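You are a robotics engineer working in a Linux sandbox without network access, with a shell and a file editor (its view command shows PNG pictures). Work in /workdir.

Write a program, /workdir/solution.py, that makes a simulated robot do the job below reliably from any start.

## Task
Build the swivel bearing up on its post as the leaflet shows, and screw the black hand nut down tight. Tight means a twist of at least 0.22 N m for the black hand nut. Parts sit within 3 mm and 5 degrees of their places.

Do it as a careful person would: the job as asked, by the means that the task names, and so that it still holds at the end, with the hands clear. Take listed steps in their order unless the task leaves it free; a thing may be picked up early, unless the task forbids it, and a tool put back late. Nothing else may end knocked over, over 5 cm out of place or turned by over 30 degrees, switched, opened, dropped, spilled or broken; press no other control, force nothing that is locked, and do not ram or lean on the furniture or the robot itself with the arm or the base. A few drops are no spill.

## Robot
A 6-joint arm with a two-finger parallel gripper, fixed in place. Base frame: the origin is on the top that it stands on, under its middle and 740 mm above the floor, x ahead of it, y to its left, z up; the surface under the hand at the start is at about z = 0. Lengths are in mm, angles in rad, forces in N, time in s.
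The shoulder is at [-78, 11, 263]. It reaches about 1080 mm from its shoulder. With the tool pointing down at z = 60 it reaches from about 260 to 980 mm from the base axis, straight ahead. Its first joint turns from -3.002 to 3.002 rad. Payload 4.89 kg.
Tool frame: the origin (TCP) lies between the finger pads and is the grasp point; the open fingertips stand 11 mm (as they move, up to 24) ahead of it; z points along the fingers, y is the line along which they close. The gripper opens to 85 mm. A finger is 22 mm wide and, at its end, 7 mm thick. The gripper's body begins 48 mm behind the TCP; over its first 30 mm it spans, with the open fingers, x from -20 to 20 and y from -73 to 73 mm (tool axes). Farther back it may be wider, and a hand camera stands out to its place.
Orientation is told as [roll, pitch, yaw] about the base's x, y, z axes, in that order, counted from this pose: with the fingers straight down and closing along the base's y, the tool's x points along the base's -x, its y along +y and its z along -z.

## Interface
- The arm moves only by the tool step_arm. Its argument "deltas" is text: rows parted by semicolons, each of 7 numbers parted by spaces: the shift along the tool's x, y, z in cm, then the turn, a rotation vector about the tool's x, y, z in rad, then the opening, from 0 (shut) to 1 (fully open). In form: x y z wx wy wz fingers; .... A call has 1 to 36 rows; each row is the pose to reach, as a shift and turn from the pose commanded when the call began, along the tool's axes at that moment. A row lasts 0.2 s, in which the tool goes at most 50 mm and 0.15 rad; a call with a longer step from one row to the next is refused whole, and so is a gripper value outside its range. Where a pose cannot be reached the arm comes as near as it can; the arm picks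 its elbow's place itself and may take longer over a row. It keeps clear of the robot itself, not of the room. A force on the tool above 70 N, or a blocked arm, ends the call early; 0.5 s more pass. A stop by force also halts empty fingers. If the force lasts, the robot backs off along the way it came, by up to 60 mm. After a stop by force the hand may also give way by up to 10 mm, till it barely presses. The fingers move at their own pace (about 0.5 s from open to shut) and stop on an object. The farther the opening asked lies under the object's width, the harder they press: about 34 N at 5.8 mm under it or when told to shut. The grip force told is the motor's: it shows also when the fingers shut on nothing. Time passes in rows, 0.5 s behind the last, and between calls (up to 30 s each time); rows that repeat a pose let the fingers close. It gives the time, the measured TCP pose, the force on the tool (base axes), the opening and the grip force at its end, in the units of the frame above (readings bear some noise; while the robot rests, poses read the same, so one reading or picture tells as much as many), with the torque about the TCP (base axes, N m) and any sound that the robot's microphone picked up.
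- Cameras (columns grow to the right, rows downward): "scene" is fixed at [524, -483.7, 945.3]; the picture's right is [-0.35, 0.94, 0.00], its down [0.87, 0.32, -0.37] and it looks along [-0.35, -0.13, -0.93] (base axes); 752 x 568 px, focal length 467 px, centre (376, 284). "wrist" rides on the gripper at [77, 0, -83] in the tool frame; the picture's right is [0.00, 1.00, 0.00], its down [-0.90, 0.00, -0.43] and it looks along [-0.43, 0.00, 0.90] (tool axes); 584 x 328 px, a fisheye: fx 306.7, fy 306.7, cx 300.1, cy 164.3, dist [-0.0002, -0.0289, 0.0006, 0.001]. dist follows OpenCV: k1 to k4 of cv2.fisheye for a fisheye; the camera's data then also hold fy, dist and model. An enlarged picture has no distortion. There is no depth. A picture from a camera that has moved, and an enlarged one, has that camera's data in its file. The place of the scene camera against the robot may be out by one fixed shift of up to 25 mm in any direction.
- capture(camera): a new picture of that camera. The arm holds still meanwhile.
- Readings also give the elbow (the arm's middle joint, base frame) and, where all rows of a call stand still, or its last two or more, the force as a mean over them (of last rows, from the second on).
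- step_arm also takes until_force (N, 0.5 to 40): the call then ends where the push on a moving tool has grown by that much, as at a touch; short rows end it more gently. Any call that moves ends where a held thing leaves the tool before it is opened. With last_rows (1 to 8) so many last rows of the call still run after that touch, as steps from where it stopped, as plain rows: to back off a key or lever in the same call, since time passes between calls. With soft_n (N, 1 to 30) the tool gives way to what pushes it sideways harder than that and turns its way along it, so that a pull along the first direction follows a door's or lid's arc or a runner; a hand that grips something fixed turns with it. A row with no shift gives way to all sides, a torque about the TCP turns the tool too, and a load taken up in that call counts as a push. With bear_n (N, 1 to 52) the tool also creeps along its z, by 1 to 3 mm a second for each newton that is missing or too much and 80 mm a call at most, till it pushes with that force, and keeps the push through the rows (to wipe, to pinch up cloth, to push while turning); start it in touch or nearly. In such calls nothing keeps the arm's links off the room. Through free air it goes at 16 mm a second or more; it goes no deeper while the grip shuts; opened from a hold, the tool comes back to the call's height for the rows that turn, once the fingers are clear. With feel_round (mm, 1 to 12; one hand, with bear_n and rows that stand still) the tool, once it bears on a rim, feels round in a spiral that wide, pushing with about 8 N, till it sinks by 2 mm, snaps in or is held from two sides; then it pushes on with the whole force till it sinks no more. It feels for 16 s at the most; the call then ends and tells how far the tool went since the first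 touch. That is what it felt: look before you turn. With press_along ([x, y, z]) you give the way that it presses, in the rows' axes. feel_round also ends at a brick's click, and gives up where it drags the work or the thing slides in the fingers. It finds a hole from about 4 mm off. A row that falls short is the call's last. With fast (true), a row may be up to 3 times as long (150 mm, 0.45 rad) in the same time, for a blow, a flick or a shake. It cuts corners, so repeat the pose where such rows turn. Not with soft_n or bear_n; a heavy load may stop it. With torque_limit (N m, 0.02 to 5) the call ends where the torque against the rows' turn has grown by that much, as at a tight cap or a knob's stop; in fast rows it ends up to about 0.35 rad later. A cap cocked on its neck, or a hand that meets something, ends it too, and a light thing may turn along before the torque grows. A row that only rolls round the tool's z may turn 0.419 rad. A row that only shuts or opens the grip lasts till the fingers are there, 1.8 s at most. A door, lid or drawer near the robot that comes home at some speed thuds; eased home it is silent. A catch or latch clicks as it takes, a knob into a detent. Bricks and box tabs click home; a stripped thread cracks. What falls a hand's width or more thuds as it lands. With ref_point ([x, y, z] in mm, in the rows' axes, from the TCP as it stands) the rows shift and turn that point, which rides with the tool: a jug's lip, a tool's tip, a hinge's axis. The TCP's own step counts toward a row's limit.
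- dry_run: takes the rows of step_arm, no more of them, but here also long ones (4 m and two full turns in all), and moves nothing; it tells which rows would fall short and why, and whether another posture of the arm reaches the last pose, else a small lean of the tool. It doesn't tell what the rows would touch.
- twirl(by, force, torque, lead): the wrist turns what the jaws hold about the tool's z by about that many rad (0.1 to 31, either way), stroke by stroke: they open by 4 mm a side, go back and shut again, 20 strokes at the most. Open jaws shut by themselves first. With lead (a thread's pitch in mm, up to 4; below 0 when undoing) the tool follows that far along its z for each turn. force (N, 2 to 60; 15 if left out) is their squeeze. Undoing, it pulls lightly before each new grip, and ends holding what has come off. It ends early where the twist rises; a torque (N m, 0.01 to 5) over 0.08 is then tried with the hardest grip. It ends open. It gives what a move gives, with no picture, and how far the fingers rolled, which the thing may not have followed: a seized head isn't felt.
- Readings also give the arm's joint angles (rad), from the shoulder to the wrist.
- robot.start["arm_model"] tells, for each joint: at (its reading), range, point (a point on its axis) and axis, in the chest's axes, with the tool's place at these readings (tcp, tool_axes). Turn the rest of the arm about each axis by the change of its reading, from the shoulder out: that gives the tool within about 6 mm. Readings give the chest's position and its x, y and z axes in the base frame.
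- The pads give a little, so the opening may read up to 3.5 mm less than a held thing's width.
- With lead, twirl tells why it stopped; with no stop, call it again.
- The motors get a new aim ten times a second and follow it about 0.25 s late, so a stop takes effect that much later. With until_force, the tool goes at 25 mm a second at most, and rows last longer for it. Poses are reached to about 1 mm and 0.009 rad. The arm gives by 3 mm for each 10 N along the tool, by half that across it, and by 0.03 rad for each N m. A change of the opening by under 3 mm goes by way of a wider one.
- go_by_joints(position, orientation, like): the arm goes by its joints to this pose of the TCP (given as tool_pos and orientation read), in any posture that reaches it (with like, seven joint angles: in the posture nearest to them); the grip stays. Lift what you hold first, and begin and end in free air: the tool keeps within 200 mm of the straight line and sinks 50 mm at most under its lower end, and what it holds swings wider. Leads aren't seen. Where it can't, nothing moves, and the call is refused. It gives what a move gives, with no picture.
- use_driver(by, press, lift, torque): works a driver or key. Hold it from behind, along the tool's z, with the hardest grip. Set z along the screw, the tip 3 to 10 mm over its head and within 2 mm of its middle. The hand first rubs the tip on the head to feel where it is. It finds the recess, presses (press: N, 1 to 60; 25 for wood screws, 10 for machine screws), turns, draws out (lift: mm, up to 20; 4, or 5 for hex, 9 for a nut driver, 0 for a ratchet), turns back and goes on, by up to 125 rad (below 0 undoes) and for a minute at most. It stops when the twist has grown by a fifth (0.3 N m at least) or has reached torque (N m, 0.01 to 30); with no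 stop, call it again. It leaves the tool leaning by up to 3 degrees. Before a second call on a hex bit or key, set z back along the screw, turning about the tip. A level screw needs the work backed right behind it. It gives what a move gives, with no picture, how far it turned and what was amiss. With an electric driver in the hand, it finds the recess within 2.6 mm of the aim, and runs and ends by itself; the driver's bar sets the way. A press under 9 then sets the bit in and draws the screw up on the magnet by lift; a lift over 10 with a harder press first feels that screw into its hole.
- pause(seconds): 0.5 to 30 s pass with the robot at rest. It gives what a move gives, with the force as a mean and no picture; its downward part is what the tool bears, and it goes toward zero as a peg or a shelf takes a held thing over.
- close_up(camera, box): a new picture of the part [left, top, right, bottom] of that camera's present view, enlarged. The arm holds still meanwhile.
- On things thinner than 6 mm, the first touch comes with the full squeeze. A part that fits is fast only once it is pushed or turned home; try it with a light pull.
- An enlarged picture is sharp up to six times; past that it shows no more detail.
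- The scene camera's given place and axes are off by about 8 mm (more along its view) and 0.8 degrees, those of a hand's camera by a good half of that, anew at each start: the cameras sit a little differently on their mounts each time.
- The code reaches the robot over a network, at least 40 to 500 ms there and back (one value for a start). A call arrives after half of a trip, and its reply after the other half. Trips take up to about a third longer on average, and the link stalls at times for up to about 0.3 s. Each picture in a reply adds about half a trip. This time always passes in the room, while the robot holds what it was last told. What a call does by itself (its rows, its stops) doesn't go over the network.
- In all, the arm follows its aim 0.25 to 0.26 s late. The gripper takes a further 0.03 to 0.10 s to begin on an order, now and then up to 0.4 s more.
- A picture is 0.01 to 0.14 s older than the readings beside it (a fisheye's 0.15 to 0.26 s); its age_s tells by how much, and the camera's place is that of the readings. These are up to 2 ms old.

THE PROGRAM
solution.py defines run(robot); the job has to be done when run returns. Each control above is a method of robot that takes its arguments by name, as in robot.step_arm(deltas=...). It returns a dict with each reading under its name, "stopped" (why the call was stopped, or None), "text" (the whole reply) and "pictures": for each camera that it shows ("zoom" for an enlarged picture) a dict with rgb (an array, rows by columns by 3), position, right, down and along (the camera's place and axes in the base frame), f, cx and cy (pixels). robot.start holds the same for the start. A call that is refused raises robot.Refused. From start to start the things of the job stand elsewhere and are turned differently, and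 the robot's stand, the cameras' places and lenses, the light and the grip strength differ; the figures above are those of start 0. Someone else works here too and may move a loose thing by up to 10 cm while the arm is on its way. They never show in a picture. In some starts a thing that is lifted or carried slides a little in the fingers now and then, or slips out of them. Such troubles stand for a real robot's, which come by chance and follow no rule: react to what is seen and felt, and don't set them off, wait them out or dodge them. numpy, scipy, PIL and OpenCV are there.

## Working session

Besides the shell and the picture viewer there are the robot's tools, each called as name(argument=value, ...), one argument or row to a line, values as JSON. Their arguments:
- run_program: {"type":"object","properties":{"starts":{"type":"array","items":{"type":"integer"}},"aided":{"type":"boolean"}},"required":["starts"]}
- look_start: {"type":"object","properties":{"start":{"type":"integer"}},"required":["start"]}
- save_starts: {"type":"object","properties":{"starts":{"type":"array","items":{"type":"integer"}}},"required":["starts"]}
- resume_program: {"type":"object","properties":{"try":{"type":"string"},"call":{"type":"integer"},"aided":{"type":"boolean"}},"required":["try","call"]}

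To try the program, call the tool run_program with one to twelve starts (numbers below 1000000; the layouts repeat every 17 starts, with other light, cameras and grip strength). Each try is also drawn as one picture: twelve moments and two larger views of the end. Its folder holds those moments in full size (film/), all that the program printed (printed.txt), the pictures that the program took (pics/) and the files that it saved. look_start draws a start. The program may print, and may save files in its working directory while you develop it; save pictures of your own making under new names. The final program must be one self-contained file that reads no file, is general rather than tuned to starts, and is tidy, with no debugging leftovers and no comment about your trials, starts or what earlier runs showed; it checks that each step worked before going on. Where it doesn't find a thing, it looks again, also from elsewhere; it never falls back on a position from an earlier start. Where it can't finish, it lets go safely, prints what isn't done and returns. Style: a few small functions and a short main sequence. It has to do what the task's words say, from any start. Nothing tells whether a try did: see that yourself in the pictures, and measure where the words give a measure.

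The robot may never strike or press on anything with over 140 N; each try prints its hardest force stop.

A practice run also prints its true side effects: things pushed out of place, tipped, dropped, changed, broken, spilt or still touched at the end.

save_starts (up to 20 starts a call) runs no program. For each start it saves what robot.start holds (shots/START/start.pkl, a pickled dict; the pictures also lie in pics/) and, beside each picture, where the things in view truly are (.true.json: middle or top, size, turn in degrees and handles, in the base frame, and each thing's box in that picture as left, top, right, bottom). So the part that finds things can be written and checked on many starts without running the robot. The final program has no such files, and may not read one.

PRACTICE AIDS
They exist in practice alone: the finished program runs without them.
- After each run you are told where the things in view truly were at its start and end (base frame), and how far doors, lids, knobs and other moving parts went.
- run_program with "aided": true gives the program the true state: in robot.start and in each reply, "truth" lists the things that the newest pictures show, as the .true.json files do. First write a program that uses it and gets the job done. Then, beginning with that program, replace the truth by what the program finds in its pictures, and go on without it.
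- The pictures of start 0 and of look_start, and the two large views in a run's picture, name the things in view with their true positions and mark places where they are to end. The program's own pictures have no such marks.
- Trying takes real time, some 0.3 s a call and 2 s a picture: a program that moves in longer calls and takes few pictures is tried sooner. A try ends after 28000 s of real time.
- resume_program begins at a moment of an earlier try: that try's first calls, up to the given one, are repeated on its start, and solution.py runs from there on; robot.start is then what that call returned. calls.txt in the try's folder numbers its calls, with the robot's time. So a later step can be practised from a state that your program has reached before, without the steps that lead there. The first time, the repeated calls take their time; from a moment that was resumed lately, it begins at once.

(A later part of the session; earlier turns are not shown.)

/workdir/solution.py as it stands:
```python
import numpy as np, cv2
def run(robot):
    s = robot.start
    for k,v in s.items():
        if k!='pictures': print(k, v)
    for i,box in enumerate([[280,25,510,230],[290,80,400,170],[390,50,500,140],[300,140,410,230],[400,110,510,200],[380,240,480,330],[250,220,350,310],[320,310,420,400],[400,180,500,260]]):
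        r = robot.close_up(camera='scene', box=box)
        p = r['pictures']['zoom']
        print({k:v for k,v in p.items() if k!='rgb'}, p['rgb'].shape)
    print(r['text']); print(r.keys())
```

View /workdir/pics/m0.png

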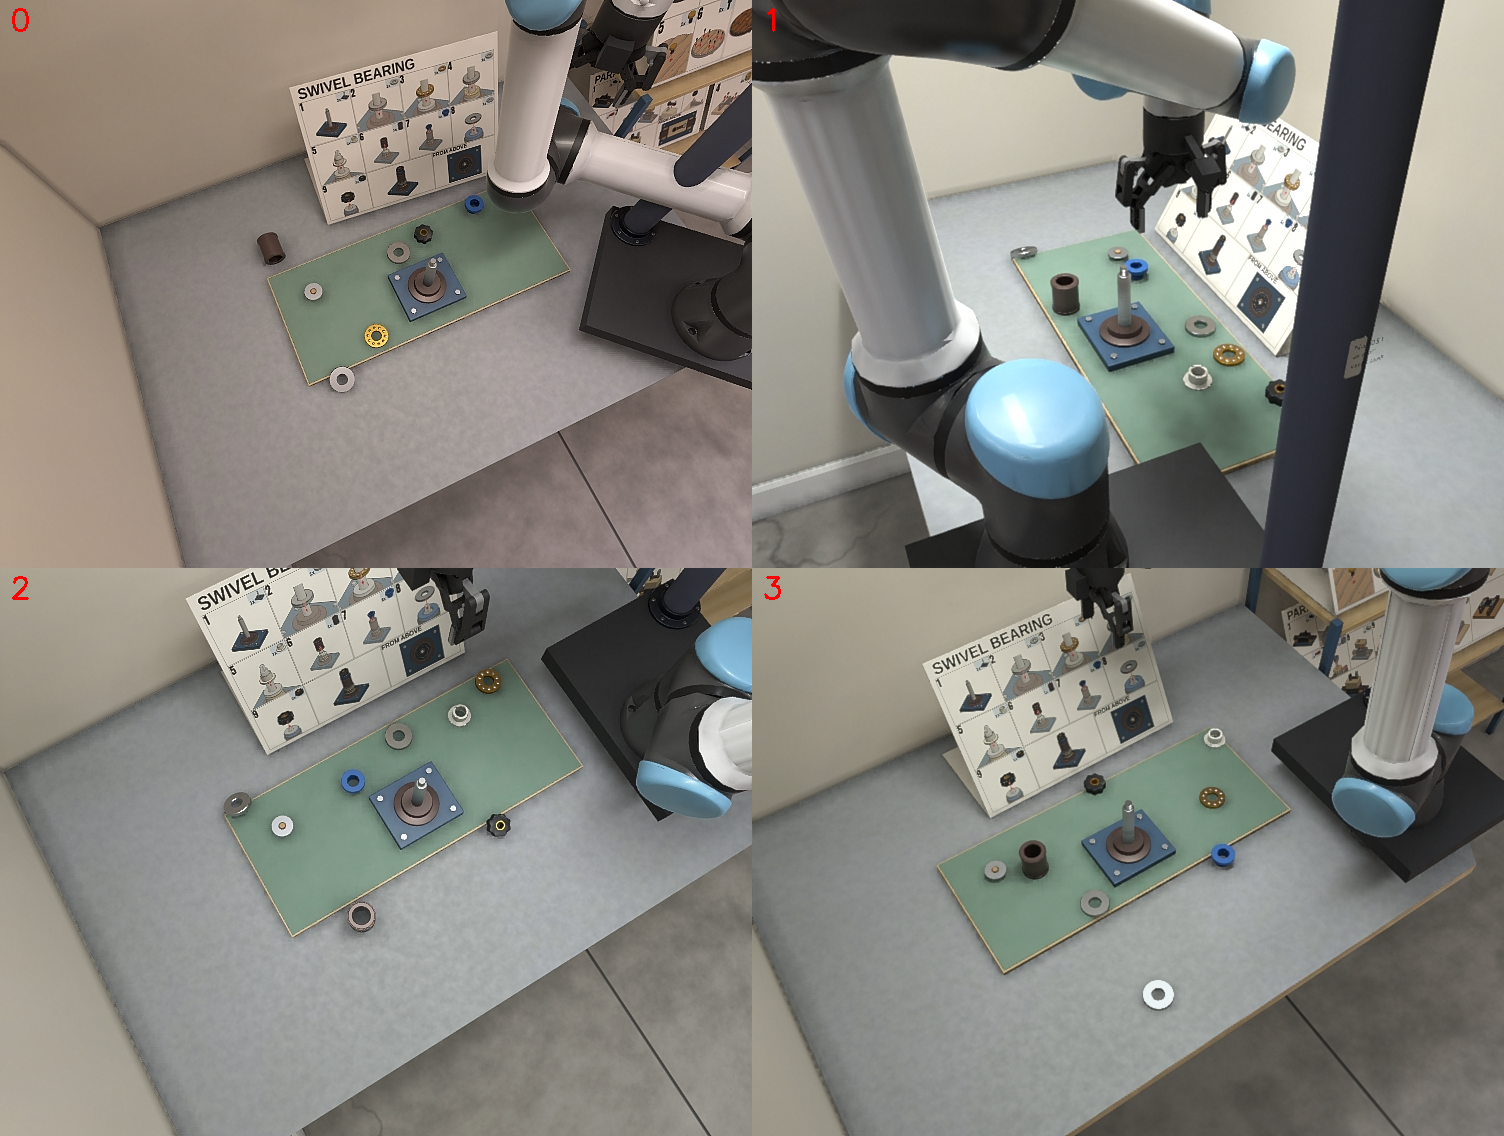

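View /workdir/pics/m1.png

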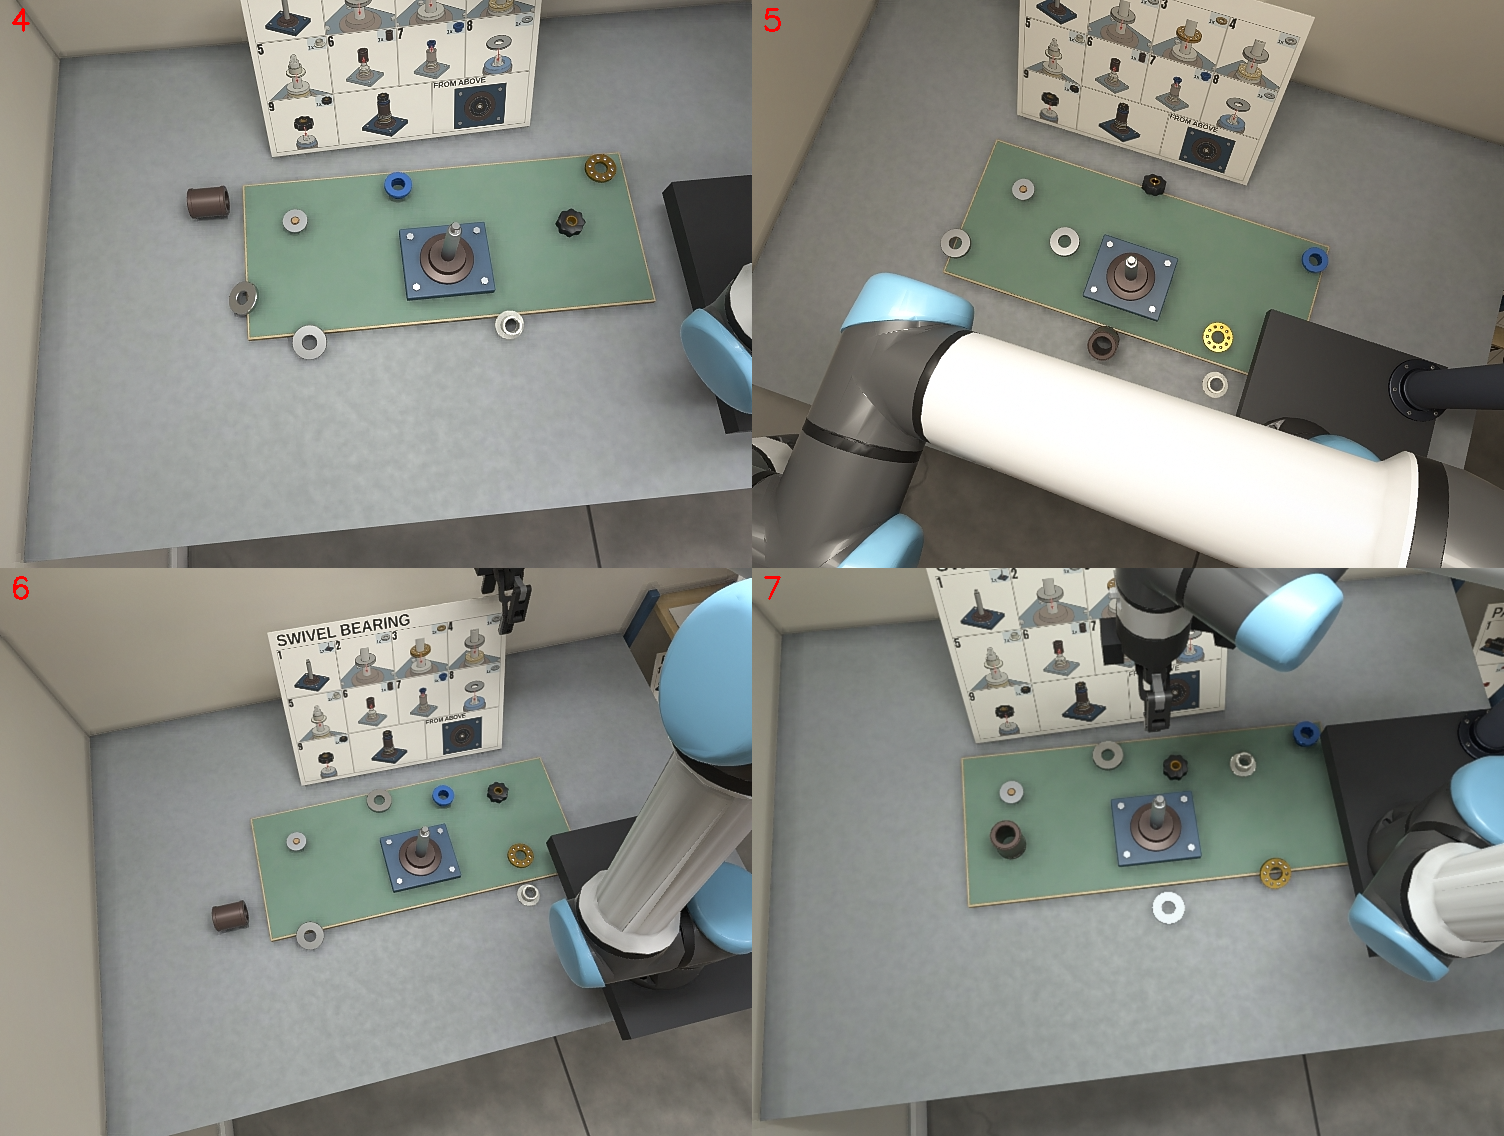

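View /workdir/pics/m2.png

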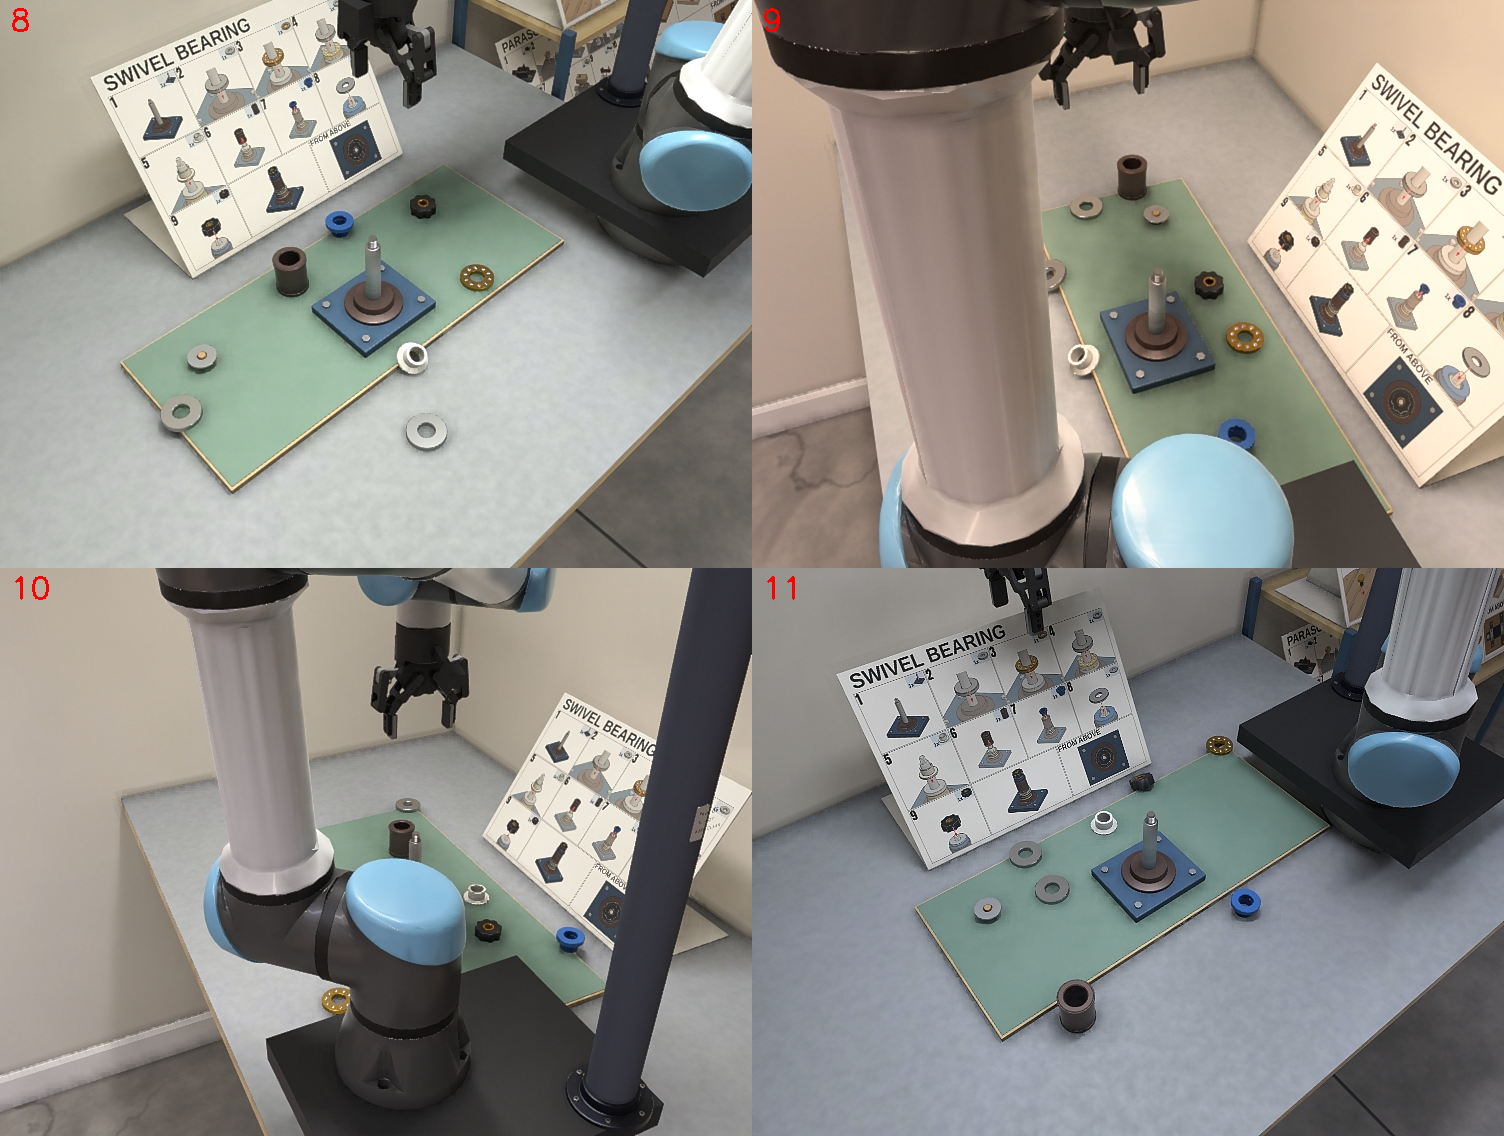

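View /workdir/pics/m3.png

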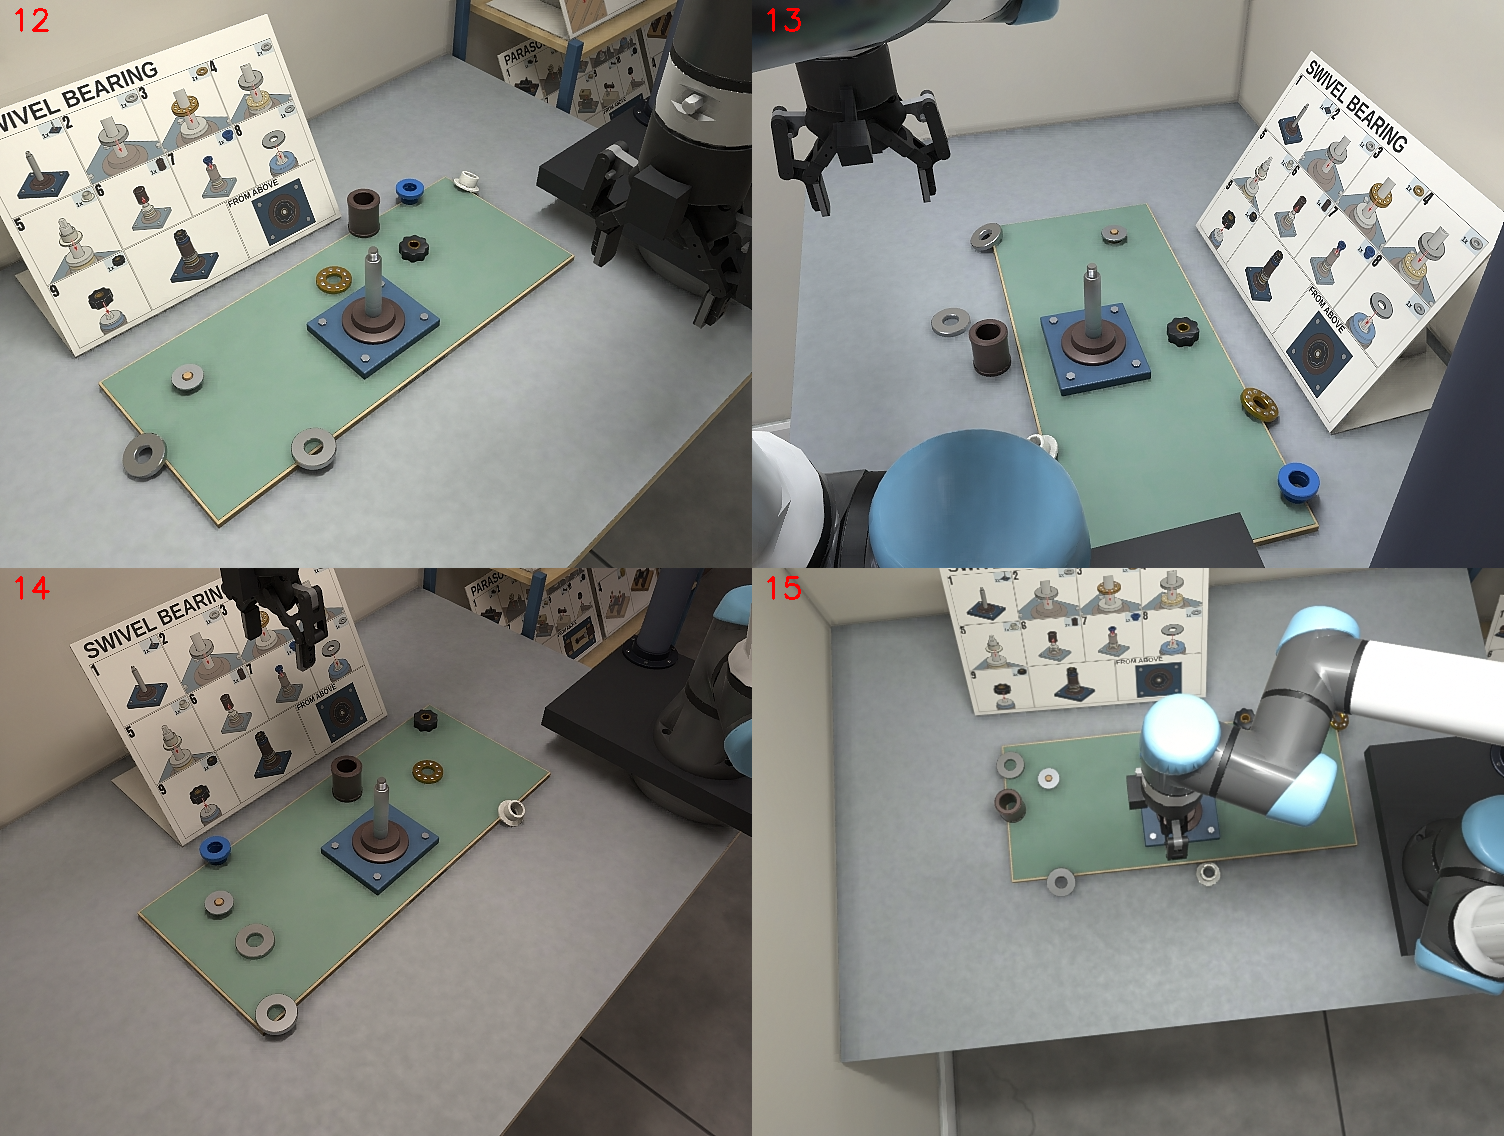

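save_starts(
  starts=[17,18,19,20,21,22,23,24,25,26,27,28,29,30,31,32,33,34,51,68],
)

```text
shots/17: start.pkl, pics/000_scene.true.json, pics/000_wrist.true.json
shots/18: start.pkl, pics/000_scene.true.json, pics/000_wrist.true.json
shots/19: start.pkl, pics/000_scene.true.json, pics/000_wrist.true.json
shots/20: start.pkl, pics/000_scene.true.json, pics/000_wrist.true.json
shots/21: start.pkl, pics/000_scene.true.json, pics/000_wrist.true.json
shots/22: start.pkl, pics/000_scene.true.json, pics/000_wrist.true.json
shots/23: start.pkl, pics/000_scene.true.json, pics/000_wrist.true.json
shots/24: start.pkl, pics/000_scene.true.json, pics/000_wrist.true.json
shots/25: start.pkl, pics/000_scene.true.json, pics/000_wrist.true.json
shots/26: start.pkl, pics/000_scene.true.json, pics/000_wrist.true.json
shots/27: start.pkl, pics/000_scene.true.json, pics/000_wrist.true.json
shots/28: start.pkl, pics/000_scene.true.json, pics/000_wrist.true.json
shots/29: start.pkl, pics/000_scene.true.json, pics/000_wrist.true.json
shots/30: start.pkl, pics/000_scene.true.json, pics/000_wrist.true.json
shots/31: start.pkl, pics/000_scene.true.json, pics/000_wrist.true.json
shots/32: start.pkl, pics/000_scene.true.json, pics/000_wrist.true.json
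shots/33: start.pkl, pics/000_scene.true.json, pics/000_wrist.true.json
shots/34: start.pkl, pics/000_scene.true.json, pics/000_wrist.true.json
shots/51: start.pkl, pics/000_scene.true.json, pics/000_wrist.true.json
shots/68: start.pkl, pics/000_scene.true.json, pics/000_wrist.true.json
```

```bash
cd /workdir; python3 - <<'E'
import json,pickle,cv2,numpy as np,os
for s in sorted(map(int,os.listdir('shots'))):
    d=pickle.load(open(f'shots/{s}/start.pkl','rb'))
    t=json.load(open(f'shots/{s}/pics/000_scene.true.json'))['things']
    post=[(x['centre'][:2],x['yaw']) for x in t if x['name']=='swivel post']
    hub=[(x['centre'],x['tilt']) for x in t if 'hub' in x['name']]
    print(s,s%17,d['tool_pos'],d['joint angles'][:2],d['arm_model']['point'][0],post,hub)
d=pickle.load(open(f'shots/1/start.pkl','rb'))
print(d['arm_model']); print(d['pictures']['wrist'].keys())
E
pip list 2>/dev/null
```

```text
0 0 [-103.4, -374.5, 370.0] [1.494, -1.66] [60.0, 0.0, 0.0] [([149.0, -516.0], 135.0)] [([186.0, -857.0, 22.0], 90)]
1 1 [378.6, -288.6, 272.8] [-1.052, -0.105] [60.0, 0.0, 0.0] [([470.0, -260.0], -180.0)] [([584.0, -205.0, 39.0], 0)]
2 2 [389.0, -238.6, 357.5] [-0.963, -0.239] [60.0, 0.0, 0.0] [([470.0, -110.0], -180.0)] [([652.0, 12.0, 28.0], 0)]
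3 3 [370.2, -437.6, 302.0] [-1.206, 0.126] [60.0, 0.0, 0.0] [([470.0, -210.0], -180.0)] [([628.0, -265.0, 39.0], 0)]
4 4 [394.2, -482.2, 315.6] [-1.196, 0.232] [60.0, 0.0, 0.0] [([470.0, -160.0], 180.0)] [([820.0, -290.0, 21.0], 90)]
5 5 [567.5, 136.9, 346.6] [0.005, 0.068] [60.0, 0.0, 0.0] [] [([376.0, -93.0, 33.0], 16)]
6 6 [177.7, -558.3, 292.7] [-1.6, 0.213] [60.0, 0.0, 0.0] [([370.0, -260.0], 180.0)] [([731.0, -229.0, 21.0], 90)]
7 7 [430.5, -195.0, 291.0] [-0.81, -0.155] [60.0, 0.0, 0.0] [([420.0, -110.0], -180.0)] [([647.0, -110.0, 39.0], 0)]
8 8 [368.3, -245.6, 283.5] [-1.019, -0.215] [60.0, 0.0, 0.0] [([470.0, -160.0], 180.0)] [([523.0, -271.0, 39.0], 0)]
9 9 [595.8, -104.4, 281.5] [-0.44, 0.166] [60.0, 0.0, 0.0] [([420.0, -110.0], 180.0)] [([713.0, -183.0, 39.0], 0)]
10 10 [443.0, -222.8, 313.9] [-0.834, -0.113] [60.0, 0.0, 0.0] [([420.0, -210.0], -180.0)] [([572.0, -266.0, 39.0], 0)]
11 11 [437.1, -385.5, 317.5] [-1.047, 0.12] [60.0, 0.0, 0.0] [([420.0, -110.0], 180.0)] [([626.0, 8.0, 28.0], 0)]
12 12 [459.9, 106.9, 319.1] [-0.068, -0.194] [60.0, 0.0, 0.0] [([470.0, -210.0], -180.0)] [([349.0, -362.0, 39.0], 0)]
13 13 [449.6, 51.5, 289.8] [-0.216, -0.225] [60.0, 0.0, 0.0] [([470.0, -160.0], 180.0)] [([491.0, -36.0, 28.0], 0)]
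14 14 [495.9, -405.0, 291.0] [-0.976, 0.271] [60.0, 0.0, 0.0] [([470.0, -260.0], -180.0)] [([422.0, -372.0, 39.0], 0)]
15 15 [508.2, -74.9, 335.4] [-0.464, -0.099] [60.0, 0.0, 0.0] [([470.0, -160.0], 180.0)] [([758.0, -197.0, 39.0], 0)]
16 16 [523.9, -348.2, 316.2] [-0.876, 0.216] [60.0, 0.0, 0.0] [([470.0, -260.0], -180.0)] [([820.0, -468.0, 22.0], 90)]
17 0 [330.6, -404.3, 296.5] [-1.26, 0.012] [60.0, 0.0, 0.0] [([149.0, -516.0], 135.0)] [([186.0, -857.0, 22.0], 90)]
18 1 [359.6, -488.6, 336.4] [-1.257, 0.187] [60.0, 0.0, 0.0] [([470.0, -260.0], -180.0)] [([584.0, -205.0, 39.0], 0)]
19 2 [628.3, 73.1, 303.1] [-0.108, 0.209] [60.0, 0.0, 0.0] [([470.0, -110.0], -180.0)] [([652.0, 12.0, 28.0], 0)]
20 3 [237.5, -444.1, 353.7] [-1.475, -0.052] [60.0, 0.0, 0.0] [] [([628.0, -265.0, 39.0], 0)]
21 4 [470.7, -403.8, 323.3] [-1.012, 0.201] [60.0, 0.0, 0.0] [([470.0, -160.0], 180.0)] [([820.0, -290.0, 21.0], 90)]
22 5 [468.6, 38.7, 290.6] [-0.237, -0.176] [60.0, 0.0, 0.0] [([370.0, -210.0], -180.0)] [([376.0, -93.0, 33.0], 16)]
23 6 [487.3, -275.8, 368.4] [-0.84, 0.014] [60.0, 0.0, 0.0] [([370.0, -260.0], 180.0)] [([731.0, -229.0, 21.0], 90)]
24 7 [353.8, -266.1, 341.3] [-1.08, -0.258] [60.0, 0.0, 0.0] [([420.0, -110.0], -180.0)] [([647.0, -110.0, 39.0], 0)]
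25 8 [526.3, -244.2, 299.8] [-0.74, 0.105] [60.0, 0.0, 0.0] [([470.0, -160.0], 180.0)] [([523.0, -271.0, 39.0], 0)]
26 9 [435.8, 242.4, 366.2] [0.269, -0.136] [60.0, 0.0, 0.0] [] [([713.0, -183.0, 39.0], 0)]
27 10 [200.4, -386.8, 363.0] [-1.555, -0.229] [60.0, 0.0, 0.0] [([420.0, -210.0], 180.0)] [([572.0, -266.0, 39.0], 0)]
28 11 [319.3, -350.9, 264.2] [-1.246, -0.077] [60.0, 0.0, 0.0] [([420.0, -110.0], 180.0)] [([626.0, 8.0, 28.0], 0)]
29 12 [577.8, 171.6, 272.0] [0.072, 0.176] [60.0, 0.0, 0.0] [] [([349.0, -362.0, 39.0], 0)]
30 13 [619.8, -9.2, 351.1] [-0.258, 0.147] [60.0, 0.0, 0.0] [([470.0, -160.0], 180.0)] [([491.0, -36.0, 28.0], 0)]
31 14 [500.0, -343.3, 362.4] [-0.906, 0.136] [60.0, 0.0, 0.0] [([470.0, -260.0], -180.0)] [([422.0, -372.0, 39.0], 0)]
32 15 [461.4, -181.3, 323.7] [-0.733, -0.127] [60.0, 0.0, 0.0] [([470.0, -160.0], 180.0)] [([758.0, -197.0, 39.0], 0)]
33 16 [394.3, -295.0, 261.9] [-1.028, -0.051] [60.0, 0.0, 0.0] [([470.0, -260.0], -180.0)] [([820.0, -468.0, 22.0], 90)]
34 0 [-87.9, -378.2, 370.5] [1.534, -1.66] [60.0, 0.0, 0.0] [([149.0, -516.0], 135.0)] [([186.0, -857.0, 22.0], 90)]
51 0 [393.0, -451.7, 323.6] [-1.176, 0.168] [60.0, 0.0, 0.0] [([149.0, -516.0], 135.0)] [([186.0, -857.0, 22.0], 90)]
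68 0 [117.3, -610.5, 283.1] [-1.698, 0.318] [60.0, 0.0, 0.0] [([149.0, -516.0], 135.0)] [([186.0, -857.0, 22.0], 90)]
{'at': [-1.05296, -0.10455, 0.0, 2.12651, 2.02214, 1.5708, -1.05296], 'range': [[-2.96706, 2.96706], [-1.65806, 1.95477], [0.0, 0.0], [0.03491, 2.86234], [-1.15192, 4.76475], [-2.96706, 2.96706], [-3.05433, 3.05433]], 'point': [[60.0, 0.0, 0.0], [179.9, 68.3, 0.0], [179.9, 68.3, 0.0], [44.1, 42.0, 422.7], [218.8, -264.5, 251.8], [329.1, -201.7, 251.8], [378.6, -288.6, 151.8]], 'axis': [[0.0, 0.0, 1.0], [0.8689, 0.495, 0.0], [0.0, 0.0, 0.0], [0.8689, 0.495, 0.0], [-0.8689, -0.495, 0.0], [-0.495, 0.8689, -0.0001], [0.0, -0.0001, -1.0]], 'slides': [False, False, False, False, False, False, False], 'tcp': [378.6, -288.6, 9.7], 'tool_axes': [[-1.0, 0.0001, 0.0], [0.0001, 1.0, -0.0001], [0.0, -0.0001, -1.0]]}
dict_keys(['position', 'right', 'down', 'along', 'f', 'cx', 'cy', 'fy', 'dist', 'model', 'age_s', 'rgb'])
```

```bash
mkdir -p /workdir/dev; cd /workdir/dev; cat > base0.py <<'E'
import numpy as np, cv2, pickle, time
from scipy.spatial.transform import Rotation as Rot
Z = np.array([0., 0., 1.])
DOWN = np.diag([-1., 1., -1.])
BASE = np.array([60., 0., 263.])
def unit(v): return np.asarray(v, float) / np.linalg.norm(v)
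def turn(v): return Rot.from_rotvec(v).as_matrix()
def rpy(o): return Rot.from_euler('xyz', o).as_matrix() @ DOWN
def forward(q):
    d, a = np.array([np.cos(q[0]), np.sin(q[0]), 0]), np.array([-np.sin(q[0]), np.cos(q[0]), 0])
    elbow = BASE + 7 * a + 425 * (np.sin(q[1]) * d + np.cos(q[1]) * Z)
    w1 = elbow + 392 * (np.sin(q[1] + q[2]) * d + np.cos(q[1] + q[2]) * Z)
    phi = q[1] + q[2] - q[3]
    u = np.cos(phi) * d - np.sin(phi) * Z
    w3 = w1 + 127 * a + 100 * u
    z = np.cross(u, a) * -np.sin(q[4]) + a * np.cos(q[4])
    x = -u * np.cos(q[5]) - np.cross(z, u) * np.sin(q[5])
    return w3 + 242 * z, np.column_stack([x, np.cross(z, x), z])
def inverse(p, R):
    z = R[:, 2]
    w3 = p - 242 * z - BASE
    r = np.hypot(w3[0], w3[1])
    if r < 140: return None
    q0 = np.arctan2(w3[1], w3[0]) - np.arcsin(134 / r)
    d, a = np.array([np.cos(q0), np.sin(q0), 0]), np.array([-np.sin(q0), np.cos(q0), 0])
    phi = np.arctan2(-z @ d, -z[2])
    u = np.cos(phi) * d - np.sin(phi) * Z
    w1 = w3 - 100 * u
    c = ((w1 @ d) ** 2 + w1[2] ** 2 - 425 ** 2 - 392 ** 2) / (2 * 425 * 392)
    if abs(c) > 1: return None
    q2 = np.arccos(c)
    q1 = np.arctan2(w1 @ d, w1[2]) - np.arctan2(392 * np.sin(q2), 425 + 392 * c)
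    q5 = np.arctan2(-R[:, 0] @ np.cross(z, u), -R[:, 0] @ u)
    return np.array([q0, q1, q2, q1 + q2 - phi, np.arccos(z @ a), q5])
def frame(yaw, pitch=0.):
    return turn(Z * yaw) @ DOWN @ turn([0, pitch, 0])
class Arm:
    def __init__(s, robot):
        s.robot = robot; s.grip = 1.; s.note(robot.start)
    def note(s, r):
        s.r = r
        s.p = np.array(r['tool_pos']); s.R = rpy(r['orientation']); s.q = np.delete(np.array(r['joint angles']), 2)
        return r
    def rows(s, poses, grip=None):
        g = s.grip if grip is None else grip
        return ';'.join(' '.join('%.5f' % v for v in [*(s.R.T @ (p - s.p) / 10), *Rot.from_matrix(s.R.T @ R).as_rotvec(), g]) for p, R in poses)
    def run(s, poses, grip=None, **kw):
        if grip is not None: s.grip = grip
        for i in range(0, len(poses), 36):
            r = s.note(s.robot.step_arm(deltas=s.rows(poses[i:i + 36]), **kw))
            if r['stopped']: print('STOP', r['stopped']); break
        return r
    def line(s, p, R=None, step=40, hold=0, **kw):
        R = s.R if R is None else R
        w = Rot.from_matrix(R @ s.R.T).as_rotvec()
        n = int(max(np.linalg.norm(p - s.p) / step, np.linalg.norm(w) / .13)) + 1
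        return s.run([(s.p + (p - s.p) * min(k / n, 1), turn(w * min(k / n, 1)) @ s.R) for k in range(1, n + 1 + hold)], **kw)
    def swing(s, p, R, **kw):
        q = inverse(p, R); q0 = s.q
        for n in range(1, 200):
            P = [forward(q0 + (q - q0) * k / n) for k in range(n + 1)]
            if all(np.linalg.norm(a[0] - b[0]) < 44 and Rot.from_matrix(a[1].T @ b[1]).magnitude() < .135 for a, b in zip(P, P[1:])): break
        return s.run(P[1:], **kw)
CAM_P = np.array([77.5, 0, -82.5]); CAM_ALONG = np.array([-.43, 0, .90])
def pixel(pic, X):
    M = np.array([pic['right'], pic['down'], pic['along']])
    c = (np.atleast_2d(X) - pic['position']) @ M.T
    if pic.get('model') == 'fisheye':
        r = np.hypot(c[:, 0], c[:, 1]) + 1e-9; t = np.arctan2(r, c[:, 2]); k = pic['dist']
        td = t * (1 + k[0] * t**2 + k[1] * t**4 + k[2] * t**6 + k[3] * t**8)
        return c[:, :2] * (td / r)[:, None] * pic['f'] + [pic['cx'], pic['cy']]
    return c[:, :2] / c[:, 2:] * pic['f'] + [pic['cx'], pic['cy']]
def brief(r):
    return ' '.join(f"{k}={r.get(k)}" for k in ['t', 'tool_pos', 'orientation', 'ft_force', 'wrist_torque', 'width', 'grasp_force', 'stopped'])
E
python3 - <<'E'
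from base0 import *
for s in [0,1,2,7,68]:
    d=pickle.load(open(f'../shots/{s}/start.pkl','rb'))
    q=np.delete(np.array(d['arm_model']['at']),2); p,R=forward(q)
    Rm=rpy(d['orientation']); w=d['pictures']['wrist']
    print(p.round(1),d['tool_pos'],Rot.from_matrix(R.T@Rm).as_rotvec().round(4), inverse(np.array(d['tool_pos']),Rm).round(3), q.round(3))
    print('  cam',(Rm.T@(w['position']-d['tool_pos'])).round(2),(Rm.T@w['along']).round(4),(Rm.T@w['right']).round(4),w['f'],w['cx'],w['cy'],w['dist'])
E
cat base0.py > ../solution.py; cat >> ../solution.py <<'E'
def run(robot):
    a = Arm(robot)
    print(robot.start['text'])
    p, R = np.array([350., -400, 370]), frame(-1.0)
    q = inverse(p, R)
    try:
        r = a.note(robot.go_by_joints(position=list(p), orientation=[0, 0, -1.0], like=list(np.insert(q, 2, 0))))
        print(r['text'])
    except robot.Refused as e:
        print('refused', e)
    r = robot.dry_run(deltas=a.rows([(np.array([185., -89, 30]), frame(0))]))
    print(r)
    r = a.line(a.p + [0, 0, 10]); print(r['text'], r.keys(), r['pictures'].keys())
    r = robot.capture(camera='wrist'); print(r['text'], r.keys())
    r = robot.close_up(camera='wrist', box=[0, 0, 292, 164]); print(r['text'], {k: v for k, v in r['pictures']['zoom'].items() if k != 'rgb'}, r['pictures']['zoom']['rgb'].shape)
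    r = robot.close_up(camera='wrist', box=[250, 100, 350, 200]); print(r['text'], {k: v for k, v in r['pictures']['zoom'].items() if k != 'rgb'}, r['pictures']['zoom']['rgb'].shape)
E
```

```text
[-103.4 -374.3  370.1] [-103.4, -374.5, 370.0] [0.0011 0.0001 0.0003] [-2.317 -0.24   1.975  1.736  1.569 -2.317] [ 1.493 -1.66   1.5   -0.16   1.571  1.493]
  cam [ 77.5   -0.56 -82.4 ] [-0.4317  0.0031  0.9021] [ 0.0017  1.     -0.0027] 306.7 300.1 164.3 [-0.0002 -0.0289  0.0006  0.001 ]
[ 378.6 -288.6  272.8] [378.6, -288.6, 272.8] [-0.0002  0.0001 -0.    ] [-1.053 -0.105  2.126  2.022  1.571 -1.053] [-1.053 -0.105  2.127  2.022  1.571 -1.053]
  cam [ 78.    0.3 -82.1] [-4.313e-01  1.000e-04  9.022e-01] [ 0.e+00  1.e+00 -1.e-04] 306.7 300.1 164.3 [-0.0002 -0.0289  0.0006  0.001 ]
[ 389.2 -238.5  357.4] [389.0, -238.6, 357.5] [-0.0001  0.0001 -0.    ] [-0.963 -0.239  2.006  1.767  1.571 -0.963] [-0.963 -0.239  2.007  1.767  1.571 -0.963]
  cam [ 76.1  -1.2 -81.7] [-4.303e-01  3.000e-04  9.027e-01] [1.e-03 1.e+00 2.e-04] 306.7 300.1 164.3 [-0.0002 -0.0289  0.0006  0.001 ]
[ 430.5 -195.1  291.1] [430.5, -195.0, 291.0] [0.0007 0.0011 0.0002] [-0.809 -0.154  2.118  1.963  1.574 -0.809] [-0.809 -0.155  2.118  1.963  1.572 -0.81 ]
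  cam [ 78.07  -0.36 -82.44] [-0.4319  0.0018  0.9019] [ 0.0011  1.     -0.0015] 306.7 300.1 164.3 [-0.0002 -0.0289  0.0006  0.001 ]
[ 117.  -610.2  283.2] [117.3, -610.5, 283.1] [0.0002 0.     0.    ] [-1.698  0.318  1.623  1.94   1.571 -1.698] [-1.698  0.317  1.623  1.94   1.571 -1.698]
  cam [ 77.7   1.1 -82.4] [-4.315e-01  3.000e-04  9.022e-01] [8.e-04 1.e+00 2.e-04] 306.7 300.1 164.3 [-0.0002 -0.0289  0.0006  0.001 ]
```

run_program(
  starts=[0],
  aided=true,
)

```text
start 0: the program ran to its end; ended at 3 s after 6 calls; force stops 0; side effects: none; picture: runs/004_start0/film.png
truly, at the start (base frame, mm): steel bearing race middle [95.0, -598.0, 15.0], turned 144.0 degrees; brass ball cage middle [285.0, -576.0, 16.0], turned 73.0 degrees; steel bearing race middle [389.0, -608.0, 11.0], turned 161.0 degrees; brown swivel hub middle [186.0, -857.0, 22.0], turned 135.0 degrees; blue upper bush middle [-70.0, -480.0, 23.0], turned -63.0 degrees; wide top washer middle [244.0, -732.0, 22.0], turned -45.0 degrees; black hand nut middle [35.0, -562.0, 19.0], turned 118.0 degrees; swivel leaflet middle [-128.0, -673.0, 133.0], turned 130.0 degrees; swivel post middle [149.0, -516.0, 79.0], turned 135.0 degrees
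truly, at the end (base frame, mm): steel bearing race middle [95.0, -598.0, 15.0], turned 144.0 degrees; brass ball cage middle [285.0, -576.0, 16.0], turned 73.0 degrees; steel bearing race middle [389.0, -608.0, 11.0], turned 161.0 degrees; brown swivel hub middle [186.0, -857.0, 22.0], turned 135.0 degrees; blue upper bush middle [-70.0, -480.0, 23.0], turned -63.0 degrees; wide top washer middle [244.0, -732.0, 22.0], turned -45.0 degrees; black hand nut middle [35.0, -562.0, 19.0], turned 118.0 degrees; swivel leaflet middle [-128.0, -673.0, 133.0], turned 130.0 degrees
11.0, 19.0]}, {'name': 'brass ball cage', 'centre': [285.0, -576.0, 16.0], 'size': [48.0, 48.0, 9.0], 'yaw': 73.0, 'tilt': 0, 'foot_top_z': [11.0, 20.0]}, {'name': 'steel bearing race', 'centre': [389.0, -608.0, 11.0], 'size': [50.0, 50.0, 8.0], 'yaw': 161.0, 'tilt': 17, 'foot_top_z': [-3.0, 24.0]}, {'name': 'brown swivel hub', 'centre': [186.0, -857.0, 22.0], 'size': [44.0, 44.0, 56.0], 'yaw': 135.0, 'tilt': 90, 'foot_top_z': [-8.0, 52.0]}, {'name': 'blue upper bush', 'centre': [-70.0, -480.0, 23.0], 'size': [42.0, 42.0, 24.0], 'yaw': -63.0, 'tilt': 0, 'foot_top_z': [11.0, 35.0]}, {'name': 'wide top washer', 'centre': [244.0, -732.0, 22.0], 'size': [38.0, 38.0, 3.0], 'yaw': -45.0, 'tilt': 0, 'foot_top_z': [20.0, 23.0]}, {'name': 'black hand nut', 'centre': [35.0, -562.0, 19.0], 'size': [40.0, 40.0, 16.0], 'yaw': 118.0, 'tilt': 0, 'foot_top_z': [11.0, 27.0]}, {'name': 'swivel leaflet', 'centre': [-128.0, -673.0, 133.0], 'size': [420.0, 193.0, 265.0], 'yaw': 130.0, 'tilt': 0, 'foot_top_z': [0.0, 265.0]}, {'name': 'swivel post', 'centre': [149.0, -516.0, 79.0], 'size': [130.0, 110.0, 136.0], 'yaw': 135.0, 'tilt': 0, 'foot_top_z': [11.0, 147.0]}], 'pictures': {}}
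t: 1.6
tool_pos: [-103.3, -374.4, 381.2]
orientation: [0.0, 0.0, 0.0]
ft_force: [-1.0, -0.4, -0.5]
wrist_torque: [0.02, 0.01, 0.01]
width: 85.2
grasp_force: 0.1
joint angles: [1.494, -1.634, 0.0, 1.477, -0.159, 1.571, 1.492]
elbow: [19.2, -424.5, 235.5]
joints allow a turn about the tool's z of: [1.571, -4.538]
chest position: [-0.0, -0.0, 262.9]
chest axes: [[1.0, 0.0, 0.0], [0.0, 1.0, 0.0], [0.0, 0.0, 1.0]] dict_keys(['stopped', 'text', 't', 'tool_pos', 'orientation', 'ft_force', 'wrist_torque', 'width', 'grasp_force', 'joint angles', 'elbow', "joints allow a turn about the tool's z of", 'chest position', 'chest axes', 'truth', 'pictures']) dict_keys([])
taken dict_keys(['stopped', 'text', 'taken', 'truth', 'pictures'])
0.89 times; it has an f, cx and cy of its own {'position': array([-181. , -375. ,  463.2]), 'right': array([-1.5e-03,  1.0e+00,  6.0e-04]), 'down': array([0.9021, 0.001 , 0.4317]), 'along': array([ 0.4316,  0.0012, -0.9021]), 'f': 272.4, 'cx': 584.0, 'cy': 584.0, 'age_s': 0.216} (584, 584, 3)
5.70 times; it has an f, cx and cy of its own {'position': array([-181. , -375. ,  463.2]), 'right': array([-1.5e-03,  1.0e+00,  7.0e-04]), 'down': array([0.9021, 0.001 , 0.4317]), 'along': array([ 0.4316,  0.0012, -0.9021]), 'f': 1747.6, 'cx': 292.6, 'cy': 376.5, 'age_s': 0.213} (584, 584, 3)
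```

```bash
cd /workdir; cut -c1-900 runs/004_start0/printed.txt | sed -n 12,16p; cat runs/004_start0/calls.txt | cut -c1-200
```

```text
refused it found no way there; nothing moved
{'stopped': None, 'text': 'would fall short: row 1 (row 1: joint 2 at its end (1 is at the shoulder); short by 528.0 mm and 0.0 rad; no clear posture reaches the last pose from here; it does with the tool turned by [0.192, 0.192, 0.0] rad about the base axes)', 'would fall short': 'row 1 (row 1: joint 2 at its end (1 is at the shoulder); short by 528.0 mm and 0.0 rad; no clear posture reaches the last pose from here; it does with the tool turned by [0.192, 0.192, 0.0] rad about the base axes)', 'truth': [{'name': 'steel bearing race', 'centre': [95.0, -598.0, 15.0], 'size': [50.0, 50.0, 8.0], 'yaw': 144.0, 'tilt': 0, 'foot_top_z': [11.0, 19.0]}, {'name': 'brass ball cage', 'centre': [285.0, -576.0, 16.0], 'size': [48.0, 48.0, 9.0], 'yaw': 73.0, 'tilt': 0, 'foot_top_z': [11.0, 20.0]}, {'name': 'steel bearing race', 'centre': [389.0, -608.0, 11.0], 'size': [50.0, 50.0, 8.0], 'yaw': 161.0, 
t: 1.6
tool_pos: [-103.3, -374.4, 381.2]
orientation: [0.0, 0.0, 0.0]
1 0.6 s dry_run
2 1.6 s step_arm
3 1.9 s capture
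4 2.4 s close_up
5 3.0 s close_up
```

View /workdir/runs/004_start0/film.png

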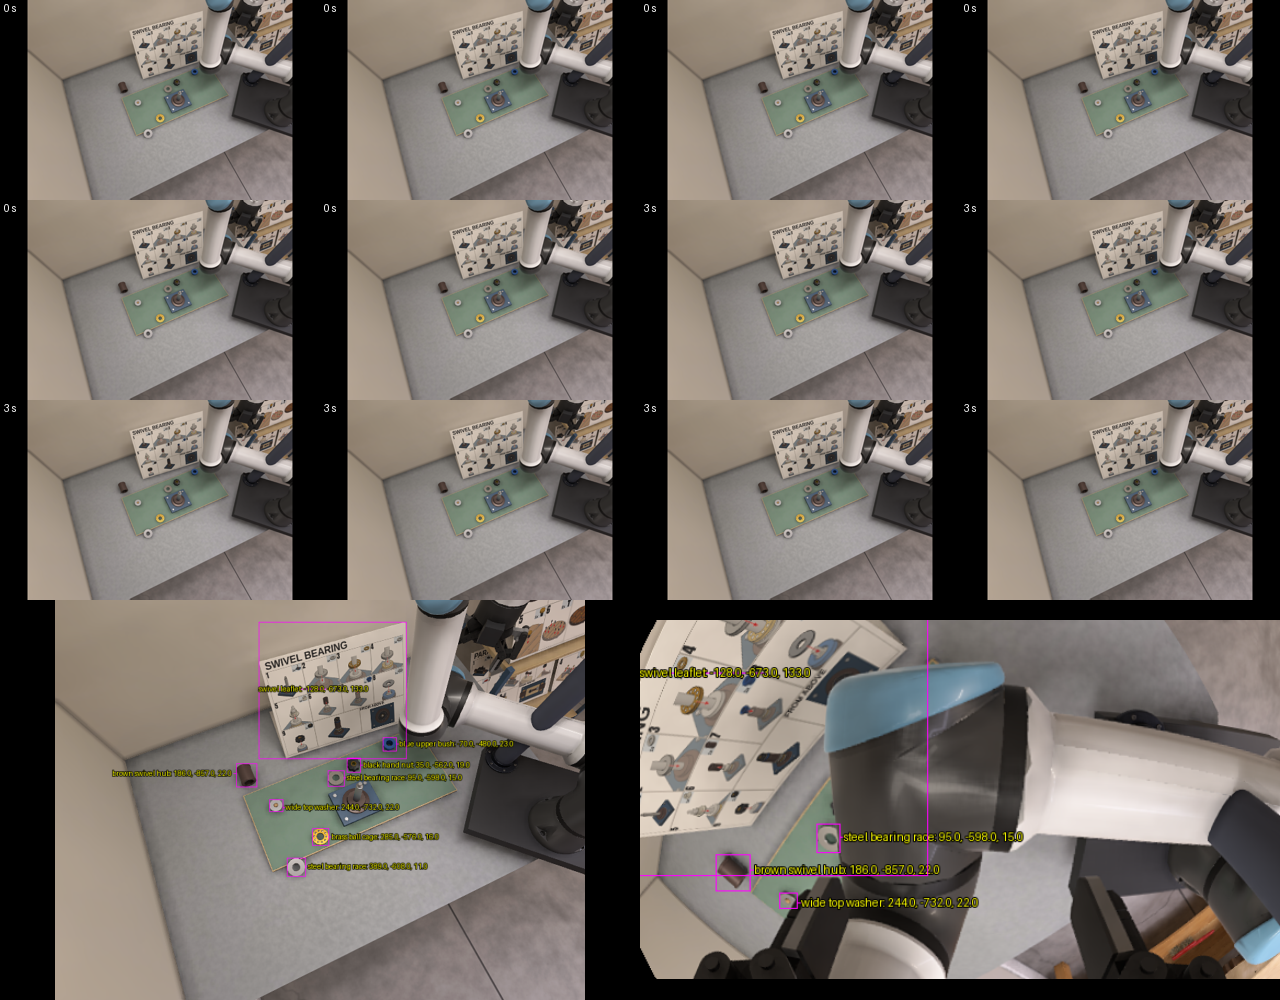

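```bash
cd /workdir/dev; cat >> base0.py <<'E'
def hop(a, q):
    p, R = forward(np.array(q))
    o = Rot.from_matrix(R @ DOWN).as_euler('xyz')
    return a.note(a.robot.go_by_joints(position=list(p), orientation=list(o), like=list(np.insert(q, 2, 0))))
def zoom(a, X, radius):
    pic = dict(a.robot.start['pictures']['wrist'])
    R0 = rpy(a.robot.start['orientation']); M = a.R @ R0.T
    pic['position'] = a.p + M @ (pic['position'] - a.robot.start['tool_pos'])
    for k in ['right', 'down', 'along']: pic[k] = M @ pic[k]
    u, v = pixel(pic, X)[0]; h = max(radius * 307 / np.linalg.norm(X - pic['position']), 49)
    r = a.robot.close_up(camera='wrist', box=[int(max(u - h, 0)), int(max(v - h, 0)), int(min(u + h, 584)), int(min(v + h, 328))])
    return r['pictures']['zoom']
def view(X, yaw, pitch, dist):
    R = frame(yaw, pitch)
    return X - R @ (CAM_P + dist * unit(CAM_ALONG)), R
E
cat base0.py > ../solution.py; cat >> ../solution.py <<'E'
def run(robot):
    a = Arm(robot)
    q = a.q
    for w in [[q[0], -1.15, 1.5, .35, 1.571, q[5]], [q[0], -.45, 1.9, 1.45, 1.571, q[5]]]:
        print(brief(hop(a, w)), a.q)
    a.swing(np.array([200., -450, 400]), frame(-1.2)); print(brief(a.r), a.q)
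    r = robot.capture(camera='scene'); r2 = robot.capture(camera='wrist')
    T = {(t['name'], tuple(t['centre'])) for t in r['truth'] + r2['truth']}
    print(T)
    for name, c in sorted(T):
        if 'leaflet' in name or 'board' in name: continue
        c = np.array(c)
        for pitch in [0, -.62]:
            yaw = -2.3 if c[1] > -800 else -1.0
            p, R = view(c, yaw, pitch, 230 if 'post' not in name else 300)
            if inverse(p, R) is None: continue
            a.line(a.p + [0, 0, max(0, 250 - a.p[2])])
            a.swing(p + [0, 0, max(0, 250 - p[2])], R); a.line(p, R, hold=1)
            zoom(a, c, 40 if 'post' not in name else 85)
            print(name, c, pitch, brief(a.r))
    a.line(a.p + [0, 0, 150])
    sc = robot.start['pictures']['scene']
    for yaw, pitch, g in [(0, 1.3, 1), (0, 1.3, 0.5), (-1.57, 0, 0.5)]:
        R = frame(yaw, pitch) if pitch == 0 else turn([0, -1.3, 0]) @ frame(-1.57)
        a.swing(np.array([500., -520, 400]), R, grip=g); a.line(a.p, hold=3)
        u, v = pixel(sc, a.p - 80 * a.R[:, 2])[0]
        robot.close_up(camera='scene', box=[int(u - 130), int(v - 100), int(u + 130), int(min(v + 100, 567))])
        print(brief(a.r))
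E
```

```text
(no output)
```

run_program(
  starts=[0],
  aided=true,
)

```text
start 0: the program crashed; ended at 0 s after 1 calls; force stops 0; side effects: none; picture: runs/005_start0/film.png
truly, at the start (base frame, mm): steel bearing race middle [95.0, -598.0, 15.0], turned 144.0 degrees; brass ball cage middle [285.0, -576.0, 16.0], turned 73.0 degrees; steel bearing race middle [389.0, -608.0, 11.0], turned 161.0 degrees; brown swivel hub middle [186.0, -857.0, 22.0], turned 135.0 degrees; blue upper bush middle [-70.0, -480.0, 23.0], turned -63.0 degrees; wide top washer middle [244.0, -732.0, 22.0], turned -45.0 degrees; black hand nut middle [35.0, -562.0, 19.0], turned 118.0 degrees; swivel leaflet middle [-128.0, -673.0, 133.0], turned 130.0 degrees; swivel post middle [149.0, -516.0, 79.0], turned 135.0 degrees
truly, at the end (base frame, mm): steel bearing race middle [95.0, -598.0, 15.0], turned 144.0 degrees; brass ball cage middle [285.0, -576.0, 16.0], turned 73.0 degrees; steel bearing race middle [389.0, -608.0, 11.0], turned 161.0 degrees; brown swivel hub middle [186.0, -857.0, 22.0], turned 135.0 degrees; blue upper bush middle [-70.0, -480.0, 23.0], turned -63.0 degrees; wide top washer middle [244.0, -732.0, 22.0], turned -45.0 degrees; black hand nut middle [35.0, -562.0, 19.0], turned 118.0 degrees; swivel leaflet middle [-128.0, -673.0, 133.0], turned 130.0 degrees; swivel post middle [149.0, -516.0, 79.0], turned 135.0 degrees
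Traceback (most recent call last):
  File "solution.py", line 94, in run
    print(brief(hop(a, w)), a.q)
                ~~~^^^^^^
  File "solution.py", line 78, in hop
    return a.note(a.robot.go_by_joints(position=list(p), orientation=list(o), like=list(np.insert(q, 2, 0))))
                  ~~~~~~~~~~~~~~~~~~~~^^^^^^^^^^^^^^^^^^^^^^^^^^^^^^^^^^^^^^^^^^^^^^^^^^^^^^^^^^^^^^^^^^^^^^
Refused: it found no way there; nothing moved
```

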